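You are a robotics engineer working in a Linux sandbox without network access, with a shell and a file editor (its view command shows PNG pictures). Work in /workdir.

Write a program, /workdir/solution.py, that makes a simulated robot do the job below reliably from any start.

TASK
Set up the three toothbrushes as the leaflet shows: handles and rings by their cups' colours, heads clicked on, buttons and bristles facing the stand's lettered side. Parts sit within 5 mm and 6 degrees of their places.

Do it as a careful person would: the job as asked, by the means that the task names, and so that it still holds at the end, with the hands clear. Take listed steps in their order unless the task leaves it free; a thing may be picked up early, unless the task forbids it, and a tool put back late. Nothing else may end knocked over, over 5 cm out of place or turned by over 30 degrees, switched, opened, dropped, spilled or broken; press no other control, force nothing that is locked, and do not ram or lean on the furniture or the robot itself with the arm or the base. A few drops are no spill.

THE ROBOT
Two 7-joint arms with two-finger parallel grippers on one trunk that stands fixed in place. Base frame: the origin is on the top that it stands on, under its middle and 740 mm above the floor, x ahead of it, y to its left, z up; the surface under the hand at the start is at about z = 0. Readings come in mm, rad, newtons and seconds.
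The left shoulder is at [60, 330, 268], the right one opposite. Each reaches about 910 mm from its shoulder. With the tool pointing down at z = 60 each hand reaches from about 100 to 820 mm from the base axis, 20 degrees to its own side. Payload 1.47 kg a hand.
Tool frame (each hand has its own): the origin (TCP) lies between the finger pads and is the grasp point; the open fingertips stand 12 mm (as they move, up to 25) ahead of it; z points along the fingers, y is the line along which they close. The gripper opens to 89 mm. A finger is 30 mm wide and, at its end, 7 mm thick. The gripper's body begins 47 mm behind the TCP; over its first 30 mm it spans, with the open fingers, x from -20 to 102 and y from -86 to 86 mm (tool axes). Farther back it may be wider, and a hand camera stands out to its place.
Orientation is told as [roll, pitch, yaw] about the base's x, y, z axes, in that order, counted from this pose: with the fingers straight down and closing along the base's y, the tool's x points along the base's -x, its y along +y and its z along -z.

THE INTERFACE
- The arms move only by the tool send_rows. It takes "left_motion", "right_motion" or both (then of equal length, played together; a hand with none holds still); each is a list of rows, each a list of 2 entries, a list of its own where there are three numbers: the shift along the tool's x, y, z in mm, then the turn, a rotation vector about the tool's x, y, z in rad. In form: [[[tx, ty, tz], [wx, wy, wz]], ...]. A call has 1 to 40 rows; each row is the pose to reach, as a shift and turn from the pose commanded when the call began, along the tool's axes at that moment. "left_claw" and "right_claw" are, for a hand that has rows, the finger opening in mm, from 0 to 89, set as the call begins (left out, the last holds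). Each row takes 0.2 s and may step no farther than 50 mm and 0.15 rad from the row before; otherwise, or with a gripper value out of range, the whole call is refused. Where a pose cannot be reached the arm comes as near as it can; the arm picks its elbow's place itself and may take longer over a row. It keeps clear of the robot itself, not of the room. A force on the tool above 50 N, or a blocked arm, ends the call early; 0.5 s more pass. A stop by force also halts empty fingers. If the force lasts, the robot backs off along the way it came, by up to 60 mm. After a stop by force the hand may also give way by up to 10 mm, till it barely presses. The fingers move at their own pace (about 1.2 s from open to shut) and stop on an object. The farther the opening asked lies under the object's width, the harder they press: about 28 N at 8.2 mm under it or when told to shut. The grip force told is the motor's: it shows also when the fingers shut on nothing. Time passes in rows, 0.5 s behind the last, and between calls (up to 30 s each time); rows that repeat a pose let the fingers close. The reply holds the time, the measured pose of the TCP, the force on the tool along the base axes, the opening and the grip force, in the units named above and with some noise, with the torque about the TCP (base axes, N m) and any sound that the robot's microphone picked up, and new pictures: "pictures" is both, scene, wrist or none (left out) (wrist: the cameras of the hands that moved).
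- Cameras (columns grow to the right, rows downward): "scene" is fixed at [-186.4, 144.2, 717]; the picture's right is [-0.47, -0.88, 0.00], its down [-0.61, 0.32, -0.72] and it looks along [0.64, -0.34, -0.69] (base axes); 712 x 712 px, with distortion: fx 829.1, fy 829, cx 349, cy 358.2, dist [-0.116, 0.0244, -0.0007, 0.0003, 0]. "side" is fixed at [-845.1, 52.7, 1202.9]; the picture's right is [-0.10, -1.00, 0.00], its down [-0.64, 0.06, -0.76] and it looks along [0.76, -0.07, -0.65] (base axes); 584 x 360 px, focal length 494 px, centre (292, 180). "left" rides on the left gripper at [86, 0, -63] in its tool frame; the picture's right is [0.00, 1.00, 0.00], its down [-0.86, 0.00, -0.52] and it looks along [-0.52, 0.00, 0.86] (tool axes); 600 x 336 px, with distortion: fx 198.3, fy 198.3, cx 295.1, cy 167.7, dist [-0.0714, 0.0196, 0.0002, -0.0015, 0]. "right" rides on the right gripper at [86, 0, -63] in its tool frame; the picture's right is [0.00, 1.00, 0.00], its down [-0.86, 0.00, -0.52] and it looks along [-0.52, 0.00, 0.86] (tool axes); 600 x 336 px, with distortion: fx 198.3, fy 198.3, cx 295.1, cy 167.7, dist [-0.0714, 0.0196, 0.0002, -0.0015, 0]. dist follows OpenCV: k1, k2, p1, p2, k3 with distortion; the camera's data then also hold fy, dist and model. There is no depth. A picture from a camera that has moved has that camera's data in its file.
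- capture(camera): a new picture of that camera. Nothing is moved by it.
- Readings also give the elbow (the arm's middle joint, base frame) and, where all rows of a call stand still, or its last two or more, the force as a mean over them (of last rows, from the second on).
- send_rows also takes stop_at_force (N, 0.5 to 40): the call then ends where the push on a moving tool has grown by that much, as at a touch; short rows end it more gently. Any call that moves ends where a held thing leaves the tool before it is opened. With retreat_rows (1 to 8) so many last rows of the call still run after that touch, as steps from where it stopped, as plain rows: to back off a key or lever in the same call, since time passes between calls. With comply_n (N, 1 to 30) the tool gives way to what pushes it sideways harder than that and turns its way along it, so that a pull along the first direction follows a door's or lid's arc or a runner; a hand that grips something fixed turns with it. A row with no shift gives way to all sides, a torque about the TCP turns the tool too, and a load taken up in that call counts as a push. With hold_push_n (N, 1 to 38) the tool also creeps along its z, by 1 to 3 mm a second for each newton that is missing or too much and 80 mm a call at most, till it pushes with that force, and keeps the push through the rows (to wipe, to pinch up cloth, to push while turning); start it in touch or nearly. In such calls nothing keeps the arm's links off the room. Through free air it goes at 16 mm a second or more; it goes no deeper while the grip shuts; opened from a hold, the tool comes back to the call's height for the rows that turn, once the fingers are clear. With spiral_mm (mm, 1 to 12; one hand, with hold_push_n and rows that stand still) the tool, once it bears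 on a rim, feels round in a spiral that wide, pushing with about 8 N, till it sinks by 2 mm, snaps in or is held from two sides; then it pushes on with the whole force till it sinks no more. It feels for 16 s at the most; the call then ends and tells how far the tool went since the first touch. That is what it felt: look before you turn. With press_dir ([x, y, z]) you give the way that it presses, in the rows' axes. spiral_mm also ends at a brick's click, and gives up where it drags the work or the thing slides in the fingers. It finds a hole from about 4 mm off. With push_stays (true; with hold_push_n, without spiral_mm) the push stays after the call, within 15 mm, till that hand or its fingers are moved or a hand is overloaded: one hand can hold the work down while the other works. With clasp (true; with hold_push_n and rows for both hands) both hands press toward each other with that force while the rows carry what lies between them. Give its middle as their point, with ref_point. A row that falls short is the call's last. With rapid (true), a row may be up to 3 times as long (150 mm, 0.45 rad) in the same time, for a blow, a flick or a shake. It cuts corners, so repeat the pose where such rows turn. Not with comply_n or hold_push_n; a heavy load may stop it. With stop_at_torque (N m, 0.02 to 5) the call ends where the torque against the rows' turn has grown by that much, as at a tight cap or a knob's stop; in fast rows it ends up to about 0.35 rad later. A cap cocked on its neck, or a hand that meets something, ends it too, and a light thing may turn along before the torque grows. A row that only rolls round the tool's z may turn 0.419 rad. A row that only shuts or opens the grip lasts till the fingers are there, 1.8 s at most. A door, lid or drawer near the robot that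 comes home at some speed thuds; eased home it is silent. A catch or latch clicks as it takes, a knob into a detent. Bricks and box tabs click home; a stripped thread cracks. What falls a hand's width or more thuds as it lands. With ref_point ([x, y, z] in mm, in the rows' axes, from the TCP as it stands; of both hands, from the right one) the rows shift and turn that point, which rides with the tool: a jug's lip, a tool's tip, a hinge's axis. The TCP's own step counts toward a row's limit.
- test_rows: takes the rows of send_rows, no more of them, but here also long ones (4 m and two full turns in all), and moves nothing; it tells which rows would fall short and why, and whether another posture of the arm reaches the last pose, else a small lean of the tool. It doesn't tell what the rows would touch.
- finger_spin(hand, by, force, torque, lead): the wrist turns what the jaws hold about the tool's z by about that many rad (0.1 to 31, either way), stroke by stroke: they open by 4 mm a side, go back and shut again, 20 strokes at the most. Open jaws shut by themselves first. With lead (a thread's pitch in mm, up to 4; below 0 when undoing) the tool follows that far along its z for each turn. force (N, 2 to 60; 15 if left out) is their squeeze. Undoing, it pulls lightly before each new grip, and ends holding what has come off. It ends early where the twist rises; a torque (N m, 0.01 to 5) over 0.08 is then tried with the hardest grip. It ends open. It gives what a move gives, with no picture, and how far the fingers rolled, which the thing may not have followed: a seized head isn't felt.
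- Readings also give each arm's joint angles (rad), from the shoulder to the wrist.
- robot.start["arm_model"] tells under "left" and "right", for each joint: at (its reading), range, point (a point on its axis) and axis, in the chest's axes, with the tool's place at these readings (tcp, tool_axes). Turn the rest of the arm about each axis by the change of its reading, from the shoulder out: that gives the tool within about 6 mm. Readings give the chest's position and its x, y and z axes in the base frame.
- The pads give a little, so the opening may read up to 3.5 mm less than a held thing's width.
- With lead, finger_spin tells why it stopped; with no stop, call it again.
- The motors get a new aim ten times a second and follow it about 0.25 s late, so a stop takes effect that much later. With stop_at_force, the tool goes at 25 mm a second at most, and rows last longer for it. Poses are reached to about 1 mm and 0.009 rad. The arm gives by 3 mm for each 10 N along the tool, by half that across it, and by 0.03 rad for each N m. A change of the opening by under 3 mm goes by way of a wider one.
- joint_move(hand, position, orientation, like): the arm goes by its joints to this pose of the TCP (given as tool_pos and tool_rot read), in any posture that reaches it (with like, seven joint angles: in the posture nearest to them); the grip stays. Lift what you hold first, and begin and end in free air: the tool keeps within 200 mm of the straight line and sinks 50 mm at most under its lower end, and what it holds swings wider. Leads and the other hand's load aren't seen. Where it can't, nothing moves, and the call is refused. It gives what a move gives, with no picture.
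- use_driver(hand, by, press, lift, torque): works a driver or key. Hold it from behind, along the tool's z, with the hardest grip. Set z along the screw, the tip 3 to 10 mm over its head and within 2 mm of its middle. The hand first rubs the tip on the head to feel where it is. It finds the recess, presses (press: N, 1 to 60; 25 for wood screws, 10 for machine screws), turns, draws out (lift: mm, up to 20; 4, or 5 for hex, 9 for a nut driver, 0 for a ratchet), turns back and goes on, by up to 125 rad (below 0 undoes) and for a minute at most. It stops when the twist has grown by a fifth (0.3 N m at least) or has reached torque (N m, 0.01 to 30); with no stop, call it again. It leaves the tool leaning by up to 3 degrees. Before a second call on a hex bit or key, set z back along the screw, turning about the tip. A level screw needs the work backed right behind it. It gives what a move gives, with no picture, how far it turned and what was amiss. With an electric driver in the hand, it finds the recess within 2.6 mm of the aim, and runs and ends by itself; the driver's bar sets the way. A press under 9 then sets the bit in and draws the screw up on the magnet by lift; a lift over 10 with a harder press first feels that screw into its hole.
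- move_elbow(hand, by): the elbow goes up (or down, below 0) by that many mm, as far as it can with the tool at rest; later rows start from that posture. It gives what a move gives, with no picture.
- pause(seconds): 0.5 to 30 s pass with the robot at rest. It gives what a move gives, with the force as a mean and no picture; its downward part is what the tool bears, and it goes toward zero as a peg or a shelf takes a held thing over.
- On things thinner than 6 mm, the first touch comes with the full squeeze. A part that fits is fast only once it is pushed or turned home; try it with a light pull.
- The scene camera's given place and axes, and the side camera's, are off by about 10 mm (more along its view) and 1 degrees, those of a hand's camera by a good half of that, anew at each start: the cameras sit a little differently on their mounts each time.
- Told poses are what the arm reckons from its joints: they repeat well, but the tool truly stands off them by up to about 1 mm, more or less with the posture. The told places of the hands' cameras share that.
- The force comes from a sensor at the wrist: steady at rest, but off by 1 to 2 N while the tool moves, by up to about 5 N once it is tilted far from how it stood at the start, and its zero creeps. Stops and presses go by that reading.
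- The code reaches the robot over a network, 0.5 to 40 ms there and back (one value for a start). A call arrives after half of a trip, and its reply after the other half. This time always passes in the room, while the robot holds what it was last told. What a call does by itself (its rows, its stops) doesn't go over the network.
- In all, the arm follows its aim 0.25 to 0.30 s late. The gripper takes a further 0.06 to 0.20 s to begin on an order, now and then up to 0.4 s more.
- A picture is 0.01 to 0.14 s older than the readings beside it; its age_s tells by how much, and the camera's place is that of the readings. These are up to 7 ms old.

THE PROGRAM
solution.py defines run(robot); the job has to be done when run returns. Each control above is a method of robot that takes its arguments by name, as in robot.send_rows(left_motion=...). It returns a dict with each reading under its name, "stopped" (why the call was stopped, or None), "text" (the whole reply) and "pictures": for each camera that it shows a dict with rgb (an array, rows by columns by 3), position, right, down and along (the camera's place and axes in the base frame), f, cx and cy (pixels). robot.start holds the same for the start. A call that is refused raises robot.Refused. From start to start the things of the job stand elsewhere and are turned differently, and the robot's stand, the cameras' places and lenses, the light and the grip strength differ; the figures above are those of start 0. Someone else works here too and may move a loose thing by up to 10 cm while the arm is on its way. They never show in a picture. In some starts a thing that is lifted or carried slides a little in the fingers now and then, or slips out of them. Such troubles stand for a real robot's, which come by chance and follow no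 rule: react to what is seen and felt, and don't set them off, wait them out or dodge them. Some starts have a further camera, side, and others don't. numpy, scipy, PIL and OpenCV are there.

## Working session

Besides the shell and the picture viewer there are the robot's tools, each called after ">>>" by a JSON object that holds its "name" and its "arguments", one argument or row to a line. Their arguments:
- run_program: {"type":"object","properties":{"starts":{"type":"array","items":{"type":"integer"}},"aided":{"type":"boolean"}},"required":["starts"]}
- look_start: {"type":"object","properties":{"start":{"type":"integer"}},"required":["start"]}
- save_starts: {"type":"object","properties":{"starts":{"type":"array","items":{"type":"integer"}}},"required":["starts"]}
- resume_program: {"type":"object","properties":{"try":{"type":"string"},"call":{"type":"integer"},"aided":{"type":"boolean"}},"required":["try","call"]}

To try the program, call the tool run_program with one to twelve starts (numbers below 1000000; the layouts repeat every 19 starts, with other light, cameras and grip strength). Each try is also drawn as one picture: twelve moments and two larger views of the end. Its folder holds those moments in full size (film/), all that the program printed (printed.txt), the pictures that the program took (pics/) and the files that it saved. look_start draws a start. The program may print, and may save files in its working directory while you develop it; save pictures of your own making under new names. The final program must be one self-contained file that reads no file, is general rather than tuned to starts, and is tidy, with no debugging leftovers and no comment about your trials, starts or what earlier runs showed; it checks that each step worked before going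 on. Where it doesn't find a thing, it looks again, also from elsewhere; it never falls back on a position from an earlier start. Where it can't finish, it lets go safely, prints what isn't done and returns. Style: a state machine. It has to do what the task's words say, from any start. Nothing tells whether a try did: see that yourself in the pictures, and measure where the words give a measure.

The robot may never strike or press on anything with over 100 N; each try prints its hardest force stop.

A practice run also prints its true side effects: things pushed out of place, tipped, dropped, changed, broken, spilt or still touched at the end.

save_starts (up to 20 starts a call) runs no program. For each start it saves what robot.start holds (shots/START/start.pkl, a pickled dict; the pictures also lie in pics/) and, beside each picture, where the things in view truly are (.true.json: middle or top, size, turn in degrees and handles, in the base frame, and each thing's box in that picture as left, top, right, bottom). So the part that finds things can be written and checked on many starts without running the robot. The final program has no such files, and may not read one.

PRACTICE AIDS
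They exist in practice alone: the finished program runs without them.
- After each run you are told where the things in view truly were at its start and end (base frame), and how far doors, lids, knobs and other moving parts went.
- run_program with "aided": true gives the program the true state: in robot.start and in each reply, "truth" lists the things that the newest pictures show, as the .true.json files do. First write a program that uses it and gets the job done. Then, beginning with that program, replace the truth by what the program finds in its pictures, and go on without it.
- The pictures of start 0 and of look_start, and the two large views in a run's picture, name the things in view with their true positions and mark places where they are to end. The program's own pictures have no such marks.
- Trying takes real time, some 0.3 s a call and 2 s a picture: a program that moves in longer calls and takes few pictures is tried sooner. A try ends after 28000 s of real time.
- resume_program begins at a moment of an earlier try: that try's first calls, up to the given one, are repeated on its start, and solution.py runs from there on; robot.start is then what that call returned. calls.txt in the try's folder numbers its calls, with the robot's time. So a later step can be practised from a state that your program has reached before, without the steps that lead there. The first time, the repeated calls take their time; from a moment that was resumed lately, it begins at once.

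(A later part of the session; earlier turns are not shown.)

View /tmp/a.png

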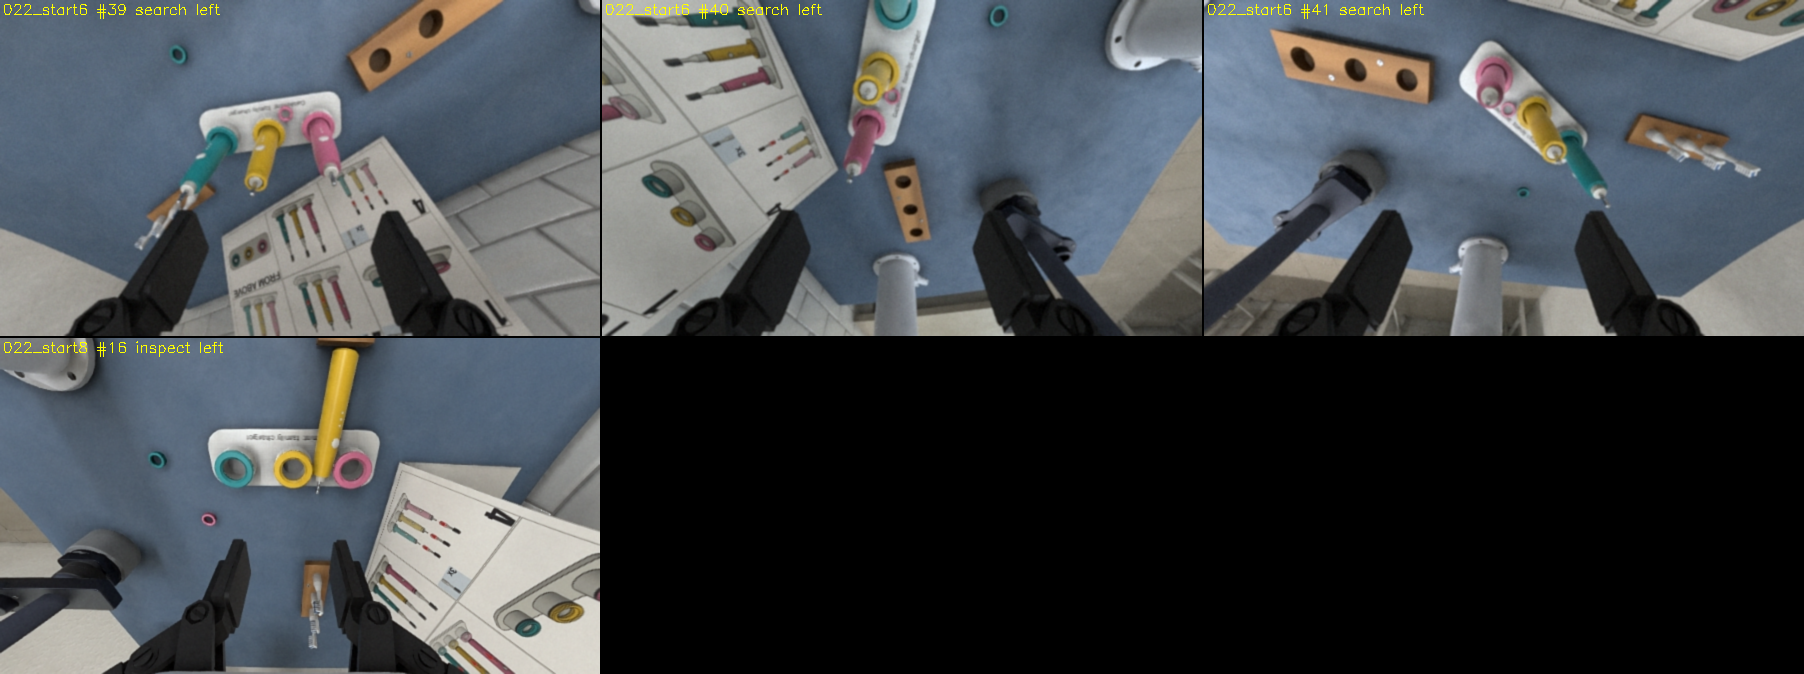

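```bash
cd /workdir && wc -l dev/p*.py && cat dev/p7_job.py
```

```text
  101 dev/p1_geometry.py
  199 dev/p2_view.py
   81 dev/p3_body.py
  231 dev/p4_arm.py
  341 dev/p5_things.py
  302 dev/p6_bench.py
  435 dev/p7_job.py
   11 dev/pics.py
 1701 total


# ----------------------------------------------------------------------------
# The job
# ----------------------------------------------------------------------------

HIGH, PARKED = 335.0, 300.0     # TCP heights for looking round and for waiting
OPEN = 89.0
HOVER = 65.0                    # from a grasp up to where the hand looks at the part
LIFT = 45.0
ABOVE_SEAT = 16.0               # from where a part enters its seat up to where the hand looks at both
FEELS = 1.4 * np.array([(0, 0, 0), (1, 0, 0), (-1, 0, 0), (0, 1, 0), (0, -1, 0)])    # offsets tried on a rim
HANDLE_SQUARE, BRUSH_SQUARE, ALIGNED_SQUARE = rad(3.0), rad(5.0), rad(8.0)
MOST_TRIES, MOST_TROUBLES = 18, 30


class State(Enum):
    SURVEY = auto()       # map the bench and find the stand
    CALIBRATE = auto()    # measure the hand cameras on the stand, and find the parts
    CHOOSE = auto()       # take up the next step of the leaflet
    SEARCH = auto()       # look for a part whose place isn't known
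    LOCATE = auto()       # measure it from near by
    PICK = auto()
    PLACE = auto()
    INSPECT = auto()      # see whether it sits as it should
    ALIGN = auto()        # turn a finished toothbrush square to the stand
    RECOVER = auto()
    FINISH = auto()
    END = auto()


def first(results):
    return next((result for result in results if result), None)


class Job:
    """Sets up the toothbrushes. Each state is the method of its name, which returns the next state."""

    def __init__(self, robot):
        self.arms = [Arm(robot, "left"), Arm(robot, "right")]
        mast = Rod((-30, 0, 0), (-60, 0, 600), 55)
        cameras = [Rod(picture["position"], picture["position"] - 60 * np.array(picture["along"]), 50)
                   for name, picture in robot.start["pictures"].items() if name in ("scene", "side")]
        self.bench = Bench([arm.column() for arm in self.arms], [mast] + cameras)
        self.views = []
        self.part = None
        self.setting_down = False     # the part is to be stood on the bench, to be taken anew
        self.unreviewed = list(self.bench.heads.values())
        self.troubles = 0

    def run(self):
        state = State.SURVEY
        while state is not State.END:
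            try:
                state = getattr(self, state.name.lower())()
            except Trouble as trouble:
                print(f"{state.name.lower()}{f' ({self.part.name})' if self.part else ''}: {trouble}")
                self.troubles += 1
                state = State.RECOVER if self.troubles < MOST_TROUBLES else State.FINISH

    # Getting about

    def other(self, arm):
        return self.arms[arm is self.arms[0]]

    def workers(self):
        return [arm for arm in self.arms if arm.calibrated]

    def solids(self, arm, but=(), parked=False):
        """All that the arm keeps clear of; with parked, the other arm counts as out of the way."""
        other = self.other(arm)
        return self.bench.solids(but) + other.solids(self.parking(other)[0] if parked else other.pose)

    def travel(self, arm, goal, gap=None, then=()):
        """Moves to goal if there is a clear way."""
        way = arm.route(goal, self.solids(arm), gap or arm.gap, then)
        if way and arm.load:
            arm.follow(way, in_free_air=True)
            arm.touch(goal, 6)      # the load may have slid down
        elif way:
            arm.follow(way + stretch(way[-1], goal, 35.0), gap, in_free_air=True)
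        return bool(way)

    def parking(self, arm):
        """Poses in which the arm can wait, those clear of the other arm's work first."""
        work = [self.other(arm).shoulder] + [thing.pose.p for thing in (self.bench.stand, self.part)
                                             if thing and thing.pose]
        lanes = [Rod(a * FLAT, b * FLAT, 0) for a, b in itertools.combinations_with_replacement(work, 2)]
        poses = [arm.easy_pose(arm.shoulder * FLAT + radius * level(rad(degrees)) + PARKED * UP, roll)
                 for degrees in range(-90, 91, 10) for radius in (210, 270, 330) for roll in (2, 0, -2)]
        poses = [arm.pose, *itertools.compress(poses, arm.clearance(poses, self.bench.furniture(), OPEN) > 15)]
        p = stacked(poses)[0]
        room = np.minimum(np.min([lane.distance(p * FLAT) for lane in lanes], 0), 360)
        ways = [norm(pose.p - arm.pose.p) + 100 * apart(pose, arm.pose)[1] for pose in poses]
        return [poses[k] for k in np.argsort(0.04 * np.array(ways) - room)]

    def park(self, arm):
        first(pose is arm.pose or self.travel(arm, pose) for pose in self.parking(arm)[:20])

    def use(self, arm):
        self.park(self.other(arm))
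        self.arm = arm

    def costs(self, arm, poses, solids, gap, least=2.0):
        """How awkward each tool pose is; inf for those out of reach or too near to something."""
        strain, room = arm.strain(poses), arm.clearance(poses, solids, gap)
        return np.where((strain < 1.05) & (room > least), strain ** 2 + np.maximum(15 - room, 0) / 15, np.inf)

    def look_round(self, arm, place, heights):
        """Views in three directions from above the place."""
        views = []
        for roll in np.copysign(2, arm.roll) * np.array([1, 0, -1]):
            if any(self.travel(arm, arm.easy_pose((*place[:2], z), roll), OPEN) for z in heights):
                views.append(arm.look())
        return views

    def lookouts(self):
        """Views from above where the hand is, then from above other places of the bench."""
        yield self.look_round(self.arm, self.arm.pose.p, (260, 300, HIGH))
        spots = lattice((230, 460), (0, -280, 280, -560, 560), (0,))
        for spot in sorted(spots[self.bench.top.distance(spots) < -100], key=lambda p: norm(p - self.arm.pose.p)):
            self.use(min(self.workers() or self.arms, key=lambda arm: abs(norm(spot - arm.shoulder) - 480)))
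            yield self.look_round(self.arm, spot, (260, 300, HIGH))

    def go_to_look(self, point, heading, gap):
        """Brings a hand above the point, its camera looking as nearly along heading as it can."""
        ways = lattice(rad(np.arange(-180, 180, 20)), rad(np.array([0, -15, 15, -30, 30])), (0, 50))
        poses = [Pose(point + (HOVER + rise) * UP, aim(heading + off, lean)) for off, lean, rise in ways]
        options = []
        for arm in self.workers():
            costs = self.costs(arm, poses, self.solids(arm, parked=True), gap, ROOM)
            costs += ways ** 2 @ (1.0, 1.0, 1e-4) + 0.3 * (arm is not self.arm)
            options += [(costs[k], arm, poses[k]) for k in np.argsort(costs)[:12] if np.isfinite(costs[k])]
        for _, arm, pose in sorted(options, key=lambda option: option[0]):
            self.use(arm)
            if self.travel(arm, pose, gap):
                return
        if not self.part.at_seat:
            self.part.forget()
        raise Trouble("no hand can look at it")

    def glances(self):
        """A view from where the hand is, then views from a little farther back and ahead."""
        arm, here = self.arm, self.arm.command
        yield arm.look()
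        for by in (-55, -100, 50):
            if self.travel(arm, here.shifted(by * level(heading_of(here)))):
                yield arm.look()

    def sight(self, part):
        """Measures a loose part that the hand is above; if it isn't there, looks whether it is near by."""
        views = []
        for view in itertools.islice(self.glances(), 3):
            if self.bench.confirm(part, view):
                return True
            views.append(view)
        part.forget()
        self.bench.find(part, views)
        return False

    # Choosing grasps

    def targets(self, part):
        """The poses that the part may be brought to; what can't be stood up is first laid where there is room."""
        spins = rad(np.arange(0, 360, 20))
        if self.setting_down:
            spots = self.bench.free_spots(part)
            standing = [upright(spot + part.LET_GO * UP, spin) for spot in spots for spin in spins]
            lying = [part.resting(Pose(spot - part.height / 2 * level(spin), aim(spin, np.pi / 2)))
                     for spot in spots[:2] for spin in spins[::2]]
            return standing + lying
        seat = self.bench.seat(part)
        return [seat.spun(spin) for spin in spins] if isinstance(part, Ring) else [seat]

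    def placings(self, arm, grip, targets, solids):
        """Cost and tool pose for each target that the part can be brought to when held so, the best first."""
        poses = [target @ grip.inverse() for target in targets]
        costs = self.costs(arm, poses, solids, self.part.OPENING)
        costs += [abs(wrap(heading_of(pose) - self.bench.stand.pose.yaw - np.pi / 2)) / 10 for pose in poses]
        costs += [norm(target.p - arm.pose.p) / 1500 * self.setting_down + 2 * target.tilt for target in targets]
        return [(costs[k], poses[k]) for k in np.argsort(costs) if np.isfinite(costs[k])]

    def holds(self, part):
        """The arms and ways to hold the part with which it can be put in place, the best first."""
        ways, penalties = zip(*part.grasps())
        poses, targets, options = [part.grasp(*way) for way in ways], self.targets(part), []
        for arm in self.workers():
            solids = self.solids(arm, [part, self.bench.handles[part.colour]], parked=True)
            costs = self.costs(arm, poses, solids, part.OPENING) + penalties + 0.2 * (arm is not self.arm)
            for k in np.argsort(costs)[:min(16, np.isfinite(costs).sum())]:
                for cost, _ in self.placings(arm, poses[k].inverse() @ part.pose, targets, solids)[:1]:
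                    options.append((costs[k] + cost, arm, ways[k]))
        return [option[1:] for option in sorted(options, key=lambda option: option[0])]

    def hover_over(self, part):
        """Brings a hand above the part; returns the way in which it is to hold it."""
        for arm, way in self.holds(part):
            self.use(arm)
            grasp = part.grasp(*way)
            if self.travel(arm, grasp.shifted(HOVER * UP), part.OPENING, [grasp]):
                return way
        raise Trouble("no hand can get at it")

    def grab(self, part):
        """Closes a hand on the part; false if it isn't seen where it was."""
        self.setting_down = part.lying
        way = self.hover_over(part)
        arm, expected = self.arm, part.grasp(*way)
        if not self.sight(part) or not part.measured:
            return False
        grasp = part.grasp(*way)
        shift, angle = apart(grasp, expected)
        if shift > 10 or angle > rad(12) or not self.travel(arm, grasp.shifted(HOVER * UP)):
            return False
        if arm.touch(grasp, 5) and arm.pose.p[2] > grasp.p[2] + 3:
            raise Trouble("the fingers met something on the way down")
        arm.set_gap(0)
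        if abs(arm.gap - part.WIDTH) > 6:
            raise Trouble("the fingers didn't close on it")
        arm.take(part)
        return True

    # Putting in place

    def check_grip(self, view):
        """Measures how the part sits in the fingers, where it may have slid."""
        arm, part = self.arm, self.part
        held = view.tool @ arm.grip
        pivot = min(held.local(view.tool.p)[2], part.height - 4)
        fits = [measure(part, held, [view], (*GRIPPED, part.TWIST), part.faced, pivot)]
        fits += [measure(part, held.shifted(-slid * UP), [view], (*SLID, part.TWIST), part.faced, pivot)
                 for slid in range(0, part.height // 3, 5)]
        pose, agrees = max(fits, key=lambda found: found[1] + 0.15 * (found is fits[0]))
        if agrees > AGREES:
            arm.grip = view.tool.inverse() @ pose

    def sight_both(self):
        """Measures the held part and, from here or near by, its seat."""
        views = self.glances()
        view = next(views)
        self.check_grip(view)
        if self.setting_down or any(self.bench.track_seat(self.part, view) for view in itertools.chain([view], views)):
            return
        self.bench.handles[self.part.colour].done = False
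        raise Trouble("its place isn't in sight")

    def push_home(self, goal):
        """Lowers the part, feeling round where it meets a rim, and clicks a head on; true if it went all the way."""
        arm, part = self.arm, self.part
        if self.setting_down:
            return arm.touch(goal.shifted(-35 * UP), 3, 1.5)
        for feel in FEELS @ turn(0, 0, heading_of(goal)).T:
            aim_at = goal.shifted(feel)
            if feel.any():
                arm.glide(Pose((*aim_at.p[:2], arm.pose.p[2] + 5), goal.R))
            arm.touch(aim_at.shifted(-part.SINK * UP), part.FEEL, 1.5)
            if arm.pose.p[2] < goal.p[2] + part.HOME:
                break
        else:
            return False
        if isinstance(part, Head):
            part.clicked = any("snap" in arm.press(aim_at.shifted(-depth * UP), 26)["text"] for depth in (8, 13))
            return part.clicked
        return True

    # States

    def survey(self):
        for arm in self.arms:
            self.views += self.look_round(arm, arm.pose.p, [HIGH])
        for views in itertools.chain([[]], self.lookouts()):
            self.views += views
            self.bench.map_room(self.views, FULL_RACK)
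            if self.bench.find_stand(self.views) and self.bench.leaflet:
                break
        return State.CALIBRATE if self.bench.stand.pose else State.FINISH

    def calibrate(self):
        bench = self.bench
        arms = sorted(self.arms, key=lambda arm: abs(norm(bench.stand.pose.p - arm.shoulder) - 500))
        for arm in arms * 2:
            if arm.calibrated:
                continue
            self.use(arm)
            reach = (bench.stand.pose.p - arm.shoulder) * FLAT
            place = arm.shoulder + unit(reach) * np.clip(norm(reach), 290, 580)
            views = self.look_round(arm, place, (140, 180, 220, 260, 300))
            if self.travel(arm, Pose((*arm.pose.p[:2], 280), arm.command.R)):
                views.append(arm.look())
            if bench.calibrate(arm, views, bool(self.workers())):
                self.views += views
                bench.stand.face_lettering([view for view in self.views if view.arm.calibrated])
            elif not self.workers():
                bench.find_stand(views)
        if not self.workers():
            raise Trouble("the views of the stand don't agree")
        self.arm = self.arm if self.arm.calibrated else self.workers()[0]
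        self.views = [view for view in self.views if view.arm.calibrated]
        bench.map_room(self.views, BARE_RACK)
        for part in bench.parts:
            bench.find(part, self.views, [False])
        return State.CHOOSE

    def choose(self):
        """Finds what is missing; then goes by the leaflet: all handles, all rings, all heads, a last look."""
        parts = [part for part in self.bench.parts if not part.done]
        stuck = {part.colour for part in parts if part.tries >= MOST_TRIES}
        parts = sorted((part for part in parts if part.colour not in stuck), key=lambda part: bool(part.pose))
        if parts:
            self.part = parts[0]
            self.part.tries += 1
            return State.INSPECT if self.part.at_seat else State.LOCATE if self.part.pose else State.SEARCH
        self.unreviewed = [head for head in self.unreviewed if head.done]
        if self.unreviewed:
            self.part = self.unreviewed.pop()
            return State.INSPECT
        return State.FINISH

    def search(self):
        for views in self.lookouts():
            if self.bench.find(self.part, views):
                return State.CHOOSE
        self.part.tries += MOST_TRIES // 3
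        self.part.at_seat, self.part.decoys = self.bench.handles[self.part.colour].done, []
        raise Trouble("not found")

    def locate(self):
        part = self.part
        for side in rad(np.array([0, 120, 240, 60, 180])):
            if part.measured:
                return State.PICK
            ahead = bearing(part.pose.axis) if part.lying else part.pose.yaw
            point = part.middle(part.pose) + 20 * UP if part.lying else part.grasp(0, 0, part.HOLD).p
            self.go_to_look(point, ahead + np.pi / 2 + side, part.OPENING)
            if not self.sight(part):
                return State.CHOOSE
        raise Trouble("it can't be measured")

    def pick(self):
        if not self.grab(self.part):
            return State.CHOOSE
        self.arm.glide(self.arm.command.shifted(LIFT * UP), 12)
        return State.PLACE

    def place(self):
        arm, part, bench = self.arm, self.part, self.bench
        rise = (ABOVE_SEAT + (0 if self.setting_down else part.ENTRY)) * UP
        for _ in range(4):
            placings = self.placings(arm, arm.grip, self.targets(part), self.solids(arm, [bench.handles[part.colour]]))
            goal = first(self.travel(arm, pose.shifted(rise), then=[pose]) and pose for _, pose in placings[:8])
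            if not goal:
                raise Trouble("there is no way to its place")
            expected = goal @ arm.grip
            self.sight_both()
            target = min(self.targets(part), key=lambda target: np.dot(apart(target, expected), (1, 100)))
            shift, angle = apart(target @ arm.grip.inverse(), goal)
            goal = target @ arm.grip.inverse()
            if shift > 20 or angle > rad(10) or not self.travel(arm, goal.shifted(rise)):
                continue
            if self.push_home(goal):
                arm.release(target.shifted(-part.LET_GO * UP) if self.setting_down and target.tilt < 1 else target)
                part.at_seat = not self.setting_down
                part.faced &= part.at_seat
                arm.glide(arm.command.shifted(HOVER * UP), 15)
                return State.INSPECT if part.at_seat else State.CHOOSE
            arm.glide(goal.shifted(rise), 8)
        raise Trouble("it doesn't go into its place")

    def inspect(self):
        part, bench = self.part, self.bench
        part.done = False
        point = bench.seat(part)((0, 0, max(part.HOLD, 26)))
        self.go_to_look(point, bench.stand.pose.yaw + np.pi / 2, part.OPENING)
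        view = next(filter(bench.track_stand, self.glances()), None)
        if not view:
            raise Trouble("the stand isn't in sight")
        part.at_seat = bench.check_seat(part, view)
        if isinstance(part, Handle):
            part.at_seat &= part.faced and abs(bench.askew(part)) < HANDLE_SQUARE
        if isinstance(part, Head) and part.at_seat:
            askew = max(abs(bench.askew(part)), abs(bench.askew(bench.handles[part.colour])))
            if askew > (ALIGNED_SQUARE if part.aligned else BRUSH_SQUARE):
                return State.ALIGN
        part.done = part.at_seat
        return State.CHOOSE

    def align(self):
        head = self.part
        if self.grab(head):
            arm, held = self.arm, self.arm.pose @ self.arm.grip
            for angle in rad(np.array([8, -3, 0])):     # to and fro, which centres the handle in the head's play
                target = held.spun(wrap(self.bench.stand.pose.yaw + angle - held.yaw))
                arm.glide(target @ arm.grip.inverse(), 5)
            head.aligned = True
            arm.release(target)
            arm.glide(arm.command.shifted(HOVER * UP), 15)
        return State.CHOOSE

    def recover(self):
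        arm, part = self.arm, self.part
        arm.call("pause", seconds=3)
        if arm.holding and part.clicked:
            arm.release(self.bench.seat(part))
            part.at_seat = True
        if arm.holding:
            self.setting_down = True
            return State.PLACE
        if arm.load:
            arm.lose()
            part.at_seat = norm((arm.pose(arm.grip.p) - self.bench.seat(part).p) * FLAT) < 25
        if arm.gap < OPEN / 2:
            arm.set_gap(part.OPENING if part else OPEN)
        self.travel(arm, Pose((*arm.pose.p[:2], min(arm.pose.p[2] + HOVER, PARKED)), arm.command.R))
        if not self.bench.stand.pose:
            return State.SURVEY
        return State.CHOOSE if part else State.CALIBRATE

    def finish(self):
        arm = self.arm
        try:
            if arm.holding:
                arm.touch(Pose(arm.pose.p * FLAT, arm.command.R), 4)
                arm.release(arm.pose @ arm.grip)
                arm.glide(arm.command.shifted(HOVER * UP), 15)
            self.park(arm)
        except Trouble as trouble:
            print(f"finish: {trouble}")
        missing = [part.name for part in self.bench.parts if not part.done]
        print(f"Not done: {', '.join(missing)}." if missing else "The three toothbrushes are set up.")
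        return State.END


def run(robot):
    Job(robot).run()
```

```bash
cd /workdir && cat dev/p5_things.py
```

```text
# ----------------------------------------------------------------------------
# The things of the job. Each has its front (button, bristles, lettering) toward its own -y.
# ----------------------------------------------------------------------------

FRONT = np.array([0.0, -1.0, 0.0])


def circle(radius, z, count):
    """Points round the z axis, beginning at the front."""
    return around(Pose(), radius, z, np.linspace(-np.pi / 2, 1.5 * np.pi, count, endpoint=False))


def facing(pose, eye):
    """The cosine of the angle about the pose's z between its front and the eye."""
    return unit(pose.local(eye)[:2]) @ FRONT[:2]


def likeness(view, paint, p, R, inside, outside):
    """For each frame: how well the paint fills the inside points and spares the outside ones."""
    inside, outside = (points @ R.transpose(0, 2, 1) + p[:, None] for points in (inside, outside))
    return view.share(paint, inside) - view.share(paint, outside)


def axes_toward(eye, p, axis):
    """Axes with this z whose front is turned to the eye."""
    x = unit(np.cross(p - eye, axis))
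    return np.stack(np.broadcast_arrays(x, np.cross(axis, x), axis), -1)


class Part:
    """A turned part; its pose lies at the middle of its foot, with z along it.

    PROFILE lists (z, radius). INSIDE and OUTSIDE are points in and beside its outline as seen from
    the front. MARK shows MARK_PAINT where the front is. RACKED is its foot's height in its rack,
    SEAT that in the finished toothbrush, and ENTRY how far it slides to get there. It is lowered to
    SINK under its seat or till it bears with the force FEEL, and is in if it gets within HOME of the seat.
    TWIST is how well its turn about its axis is known in the fingers, and LET_GO how far over the bench
    it may be when the fingertips get there.
    """

    MARK, TWIST, LET_GO = None, 0.05, 0.0

    def __init__(self, name, colour, paint):
        self.name, self.colour, self.paint = name, colour, paint
        self.height, self.girth = self.PROFILE[-1][0], self.PROFILE[0][1]
        self.pose, self.faced, self.views, self.decoys = None, False, [], []
        self.held = self.at_seat = self.clicked = self.done = False
        self.tries = 0

    @property
    def lying(self):
        return self.pose.tilt > rad(40)

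    @property
    def measured(self):
        """Whether its pose is known well enough to choose a grasp."""
        return len(self.views) > 1 if self.lying else self.faced or self.MARK is None

    def forget(self):
        """It isn't where it seemed to be; if no near view ever showed it there, that was something else."""
        if not self.views:
            self.decoys.append(self.middle(self.pose))
        self.pose = None

    def middle(self, pose):
        return pose((0, 0, self.height / 2))

    def reversed(self, pose):
        """The pose in which its painted body lies in the same place the other way round."""
        return pose @ Pose((0, 0, self.BODY), turn(0, np.pi, 0))

    def resting(self, pose):
        """The nearest pose in which it lies level on the bench, with its y upright."""
        axis = unit(pose.axis * FLAT)
        foot = (self.middle(pose) - axis * self.height / 2) * FLAT + self.girth * UP
        return Pose(foot, np.column_stack([np.cross(UP, axis), UP, axis]))

    def radius(self, z):
        return np.interp(z, *np.transpose(self.PROFILE))

    def hull(self):
        """Points round the part, with room for it to slide down in the fingers."""
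        heights = np.linspace(-10, self.height, self.height // 14 + 3)
        return np.concatenate([circle(self.radius(z), z, 8) for z in heights])

    def distance(self, points):
        q = self.pose.local(points)
        z = q[..., 2]
        return np.maximum(norm(q[..., :2]) - np.maximum(self.radius(z), 7), np.maximum(-z, z - self.height))

    def likeness(self, view, p, axis):
        return likeness(view, self.paint, p, axes_toward(view.camera.p, p, axis), self.INSIDE, self.OUTSIDE)

    def alike(self, pose, views):
        """The mean likeness of one pose in the views that show it."""
        scores = np.array([self.likeness(view, pose.p[None], pose.axis[None]) for view in views])
        return np.nansum(scores) / max(np.isfinite(scores).sum(), 1)

    def guesses(self, view, allowed, foot):
        """The poses that best explain the picture: upright with the foot at this height, or lying (None)."""
        if foot is None:
            spots = view.painted(self.paint, self.girth, 500, allowed)
            axis = np.tile(level(rad(np.arange(0, 360, 7.5))), (len(spots), 1))
            spots = np.repeat(spots, 48, 0)
        else:
            spots = view.painted(self.paint, foot + self.INSIDE[0, 2], 4000, allowed)
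            axis = np.tile(UP, (len(spots), 1))
        R = axes_toward(view.camera.p, spots, axis)
        p = spots - R @ self.INSIDE[0]
        poses = [Pose(p[k], R[k]) for k in best_apart(self.likeness(view, p, axis), spots, 0.4, 25, 5)]
        return [self.resting(pose) for pose in poses] if foot is None else poses

    def turned_to_mark(self, pose, view):
        """The pose spun so that its front lies on the mark in the picture; None if none shows."""
        angles = rad(np.arange(0, 360, 4))
        poses = [pose.spun(angle) for angle in angles]
        shares = np.nan_to_num(view.share(self.MARK_PAINT, np.array([spun(self.MARK) for spun in poses])))
        shares *= [facing(spun, view.camera.p) > self.MARK_SEEN for spun in poses]
        if shares.max() < 0.5:
            return None
        near = np.abs(wrap(angles - angles[np.argmax(shares)])) < rad(40)
        return pose.spun(bearing((shares ** 4 * near) @ level(angles)))

    def nip(self, lean):
        """The point in the tool frame that is to lie on the upright part's axis, at the grasp's height."""
        return np.zeros(3)

    def grasp(self, offset, lean, height):
        """The tool's pose on the part, turned by offset from facing its front (lying: from facing its top)."""
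        point = self.pose((0, 0, height))
        if self.lying:
            R = aim(bearing(self.pose.axis) + offset, lean)
            corner = (*point[:2], max(point[2] - 12, 1.5))
            return Pose(corner - R @ (15 * np.sign(lean), 0, fingertip(self.WIDTH)), R)
        R = aim(self.pose.yaw + np.pi / 2 + offset, lean)
        return Pose(point - R @ self.nip(lean), R)

    def settled(self, grip):
        """Its pose in the tool frame once the fingers have centred it and laid it along their faces."""
        height, between = grip.local((0, 0, 15))[2], np.array([1.0, 0.0, 1.0])
        R = turn(*np.cross(grip.axis, unit(grip.axis * between))) @ grip.R
        return Pose(grip((0, 0, height)) * between - height * R[:, 2], R)

    def grasps(self):
        """Offset, lean and height of each way to hold the part, with its cost."""
        if self.lying:      # fingers that lean toward its foot still point down when it has been stood up
            ways = itertools.product((0, 180), (0, -20, 20), (55, 42, 30, 15, 0, -15, -30, -50), self.LYING_HOLDS)
            return [((rad(side + skew), rad(lean if side else -lean), height),
                     abs(lean - 42) / 60 + abs(skew) / 25 + 0.3 * self.LYING_HOLDS.index(height))
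                    for side, skew, lean, height in ways]
        return [((rad(offset), rad(lean), self.HOLD), cost + abs(lean) / 60)
                for offset, cost in self.OFFSETS for lean in (0, -12, 12, -24, 24, -36, 36)]


class Handle(Part):
    PROFILE = ((0, 13.7), (80, 13.7), (95, 13.5), (110, 13.0), (125, 11.9), (138, 11.0), (138.1, 7.3),
               (146, 7.3), (146.1, 2.2), (166, 2.2))
    INSIDE = lattice((0, -7, 7), (0,), (105, 35, 50, 65, 80, 118, 130))
    OUTSIDE = np.concatenate([lattice((-21, 21), (0,), (70, 90, 110, 130)), lattice((-6, 6), (12,), (160, 170))])
    NECK = lattice((-3, 3), (0,), (141, 144))
    MARK, MARK_PAINT, MARK_SEEN = lattice((-3.5, 0, 3.5), (-14,), (91.5, 94, 96.5)), "grey", 0.35
    RACKED, SEAT, ENTRY = 5.0, 8.0, 26.0
    SINK, FEEL, HOME = 8.0, 4.0, 12.0
    BODY, HOLD, LYING_HOLDS, OPENING, WIDTH = 138.0, 130.0, (62.0, 124.0, 35.0, 12.0), 52.0, 25.0
    OFFSETS = [(offset, (offset / 70) ** 2) for offset in (0, -20, 20, -40, 40)] + [(-90, 1.2), (90, 1.2), (180, 1.2)]

    def __init__(self, colour):
        super().__init__(f"{colour} handle", colour, colour)
        self.ringed = False

    def likeness(self, view, p, axis):
        """The pale neck tells its ends apart."""
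        R = axes_toward(view.camera.p, p, axis)
        neck = view.share("grey", self.NECK @ R.transpose(0, 2, 1) + p[:, None])
        return super().likeness(view, p, axis) * (0.8 + 0.2 * np.nan_to_num(neck))

    def crown(self, pose, eye):
        """The edges of the shoulder round the neck, or of the ring that sits there."""
        if self.ringed:
            return Ring.top(self.paint, pose.shifted(138 * pose.axis), eye)
        far = end_arc(self.paint, pose, 11.0, 138, 1, eye, 10, 1.5)
        far.valid = np.abs(np.linspace(-1.5, 1.5, 10)) > 0.9
        return [far, arc(self.paint, pose, 7.3, 138, bearing(pose.local(eye)), 1.2, 8, hole=True)]

    def front(self, pose, eye):
        """The rim of the button."""
        round_x = circle(1.0, 0, 16)[:, [0, 2, 1]]
        rim, beside = (pose(round_x * radius + (0, -14, 94)) for radius in (6.0, 6.5))
        return [Edge(self.paint, rim, beside, facing(pose, eye) > 0.45)]

    def outline(self, pose, eye, faced):
        heights = np.arange(6, 136, 4.0)
        sunk = not self.held and pose.p[2] > 2.5 and pose.tilt < rad(40)
        edges = flanks(self.paint, pose, self.PROFILE, heights, eye)
        edges.append(end_arc(self.paint, pose, 13.4, 0, -1, eye, 8))
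        for edge, hidden in zip(edges, (heights < 55, heights < 55, True)):
            edge.valid = edge.valid & ~np.logical_and(sunk, hidden)
        return edges + self.crown(pose, eye) + (self.front(pose, eye) if faced else [])


class Ring(Part):
    PROFILE = ((0, 11.5), (8, 11.5))
    INSIDE, OUTSIDE = circle(9.5, 6.5, 10), circle(19, 4, 10)
    RACKED, SEAT, ENTRY = 16.0, 146.0, 28.0
    SINK, FEEL, HOME, LET_GO = 4.0, 3.0, 4.0, 22.0
    BODY, HOLD, LYING_HOLDS, OPENING, WIDTH = 8.0, 1.0, (4.0,), 42.0, 22.5
    OFFSETS = [(offset, 0.0) for offset in range(0, 360, 20)]

    def __init__(self, colour):
        super().__init__(f"{colour} ring", colour, colour)

    @staticmethod
    def top(paint, pose, eye):
        near = bearing(pose.local(eye))
        return [end_arc(paint, pose, 11.2, 8, 1, eye, 12, 1.5), arc(paint, pose, 7.5, 8, near, 1.0, 6, hole=True)]

    def outline(self, pose, eye, faced):
        return self.top(self.paint, pose, eye) + [end_arc(self.paint, pose, 11.2, 0, -1, eye, 12, 1.5)]

    def nip(self, lean):
        """Only the fingertips' lower corners reach down beside it."""
        return np.array([9 * np.sign(lean), 0, fingertip(self.WIDTH)]) - 6 * abs(np.sin(lean)) * aim(0, lean)[2]


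class Head(Part):
    PROFILE = ((0, 8.1), (19, 8.1), (36, 4.0), (52, 3.4), (54, 11.5), (79, 11.5))
    INSIDE = np.concatenate([lattice((0,), (0,), (14, 4, 24, 34, 44, 54)), lattice((-3.5, 3.5), (0,), (8, 18, 62, 72))])
    OUTSIDE = np.concatenate([lattice((-14, 14), (0,), (8, 24, 38)), lattice((-4, 4), (-12,), (-10,)),
                              lattice((-4, 4), (12,), (92,))])
    MARK, MARK_PAINT, MARK_SEEN = lattice((0,), (-5, -6.5, -8, -9.5), (76.5,)), "blue", -2.0
    RACKED, SEAT, ENTRY = 12.0, 154.0, 20.0
    SINK, FEEL, HOME, TWIST = -6.0, 7.0, 12.0, 0.002
    BODY, HOLD, LYING_HOLDS, OPENING, WIDTH = 79.0, 57.0, (50.0, 66.0, 12.0), 29.0, 11.0
    OFFSETS = [(0, 0.0), (180, 1.2)]

    def __init__(self, colour):
        super().__init__(f"head for the {colour} handle", colour, "white")
        self.aligned = False

    def settled(self, grip):
        """The fingers also turn its flat sides square to them."""
        across = bearing(grip.R[1])
        return super().settled(grip if self.lying else grip.spun(wrap(2 * across) / 2))

    def front(self, pose, eye):
        """The sides of the blue middle row of tufts."""
        ahead = facing(pose, eye) > 0.9
        return [edge for side in (-1, 1) for edge in (
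            line("blue", pose, (1.4 * side, -10.8, 57), (1.4 * side, -10.8, 76), (-side, 0, 0), 10, ahead),
            line("blue", pose, (1.4 * side, -9, 76), (1.4 * side, -4, 76), (-side, 0, 0), 4))]

    def outline(self, pose, eye, faced):
        edges = flanks("white", pose, self.PROFILE, np.arange(2, 42, 3.0), eye)
        edges.append(end_arc("white", pose, 8.1, 0, -1, eye, 8, 1.1))
        if not faced:
            return edges
        ahead = facing(pose, eye) > 0.9
        plate = [line("white", pose, (5.8 * side, -1, 68), (5.8 * side, -1, 77), (-side, 0, 0), 5, ahead)
                 for side in (-1, 1)]
        ends = [line("blue", pose, (-0.4, -10.8, 56.1), (0.4, -10.8, 56.1), UP, 3, ahead)]
        return edges + plate + ends + self.front(pose, eye)


class Stand:
    """The charging stand; its pose lies on the bench under the middle cup."""

    SPACING = 76.0
    RIM, BESIDE = circle(20, 33, 12), circle(32, 32, 12)

    def __init__(self):
        self.pose = self.order = None

    def cup(self, colour, pose=None):
        return (pose or self.pose) @ Pose((self.SPACING * (self.order.index(colour) - 1), 0, 0))

    def solids(self):
        """The plate and the three cups."""
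        return ([block(self.pose, (-115, -46, 0), (115, 34, 9))]
                + [block(self.cup(colour), (-24, -24, 0), (24, 24, 34)) for colour in self.order])

    def outline(self, pose, eye, filled=()):
        edges = []
        for colour in self.order:
            cup = self.cup(colour, pose)
            seen = cup.local(eye)
            edges.append(end_arc(colour, cup, 24.7, 30.1, -1, eye, 14, 1.5))
            if colour not in filled:
                near, far = (arc(colour, cup, 14.7, 29.8, bearing(seen) + side, 1.25, 10, hole=True)
                             for side in (0, np.pi))
                near.valid = near.valid & (norm(seen[:2]) < 0.8 * (seen[2] - 34))
                edges += [near, far, end_arc(colour, cup, 24.4, 33, 1, eye)]
        return edges

    def search(self, view, allowed):
        """Score, pose and order of colours of the best row of three rims in the picture."""
        def rims(colour, p):
            return likeness(view, colour, p, np.tile(np.eye(3), (len(p), 1, 1)), self.RIM, self.BESIDE)

        best, yaws = (0.0, None, None), rad(np.arange(0, 360, 2))
        for order in [self.order] if self.order else [COLOURS[k:] + COLOURS[:k] for k in range(3)]:
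            spots = view.painted(order[1], 33, 2000, allowed) - self.RIM[0]
            middle = rims(order[1], spots)
            for k in best_apart(middle, spots, 0.2, 12, 4):
                reach = self.SPACING * level(yaws)
                scores = np.nan_to_num([rims(order[0], spots[k] - reach), rims(order[2], spots[k] + reach)])
                scores = cv2.blur((middle[k] + scores.sum(0))[:, None] / 3, (1, 3))[:, 0]
                if scores.max() > best[0]:
                    best = scores.max(), upright(spots[k], yaws[np.argmax(scores)]), order
        return best

    def face_lettering(self, views):
        """Turns the pose's front to the side that bears the lettering."""
        ink = np.zeros(2)
        for view, (k, side) in itertools.product(views, enumerate((-1, 1))):
            band = self.pose(lattice(np.arange(-70, 70), side * np.arange(22, 45), (8,))).reshape(140, -1, 3)
            shade = sample(view.rgb.min(2), view.project(band))
            print_on_white = cv2.morphologyEx(shade, cv2.MORPH_BLACKHAT, np.ones((1, 11)))
            ink[k] += np.mean(print_on_white * (shade + print_on_white > 130))
        if ink[1] > ink[0]:
            self.pose, self.order = self.pose.spun(np.pi), self.order[::-1]


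class Leaflet:
    """The leaning leaflet; its pose lies at the middle of its lower edge."""

    HALF, DEPTH, TOP = 210.0, 193.0, np.array([0.0, 153.0, 265.0])

    def __init__(self, pose):
        self.pose = pose

    def solid(self):
        box = block(self.pose, (-self.HALF, -2, 0), (self.HALF, self.DEPTH, self.TOP[2]))
        face = self.pose.R @ unit(np.cross((1, 0, 0), self.TOP))
        return Block([*box.normals, face], [*box.offsets, face @ self.pose.p + 3])

    def outline(self, pose):
        ends = [np.array([side * self.HALF, 0, 0]) for side in (-1, 1)]
        return ([line("white", pose, *ends, self.TOP / 265, 40)]
                + [line("white", pose, end, end + 0.5 * self.TOP, -end / self.HALF, 12) for end in ends])
```

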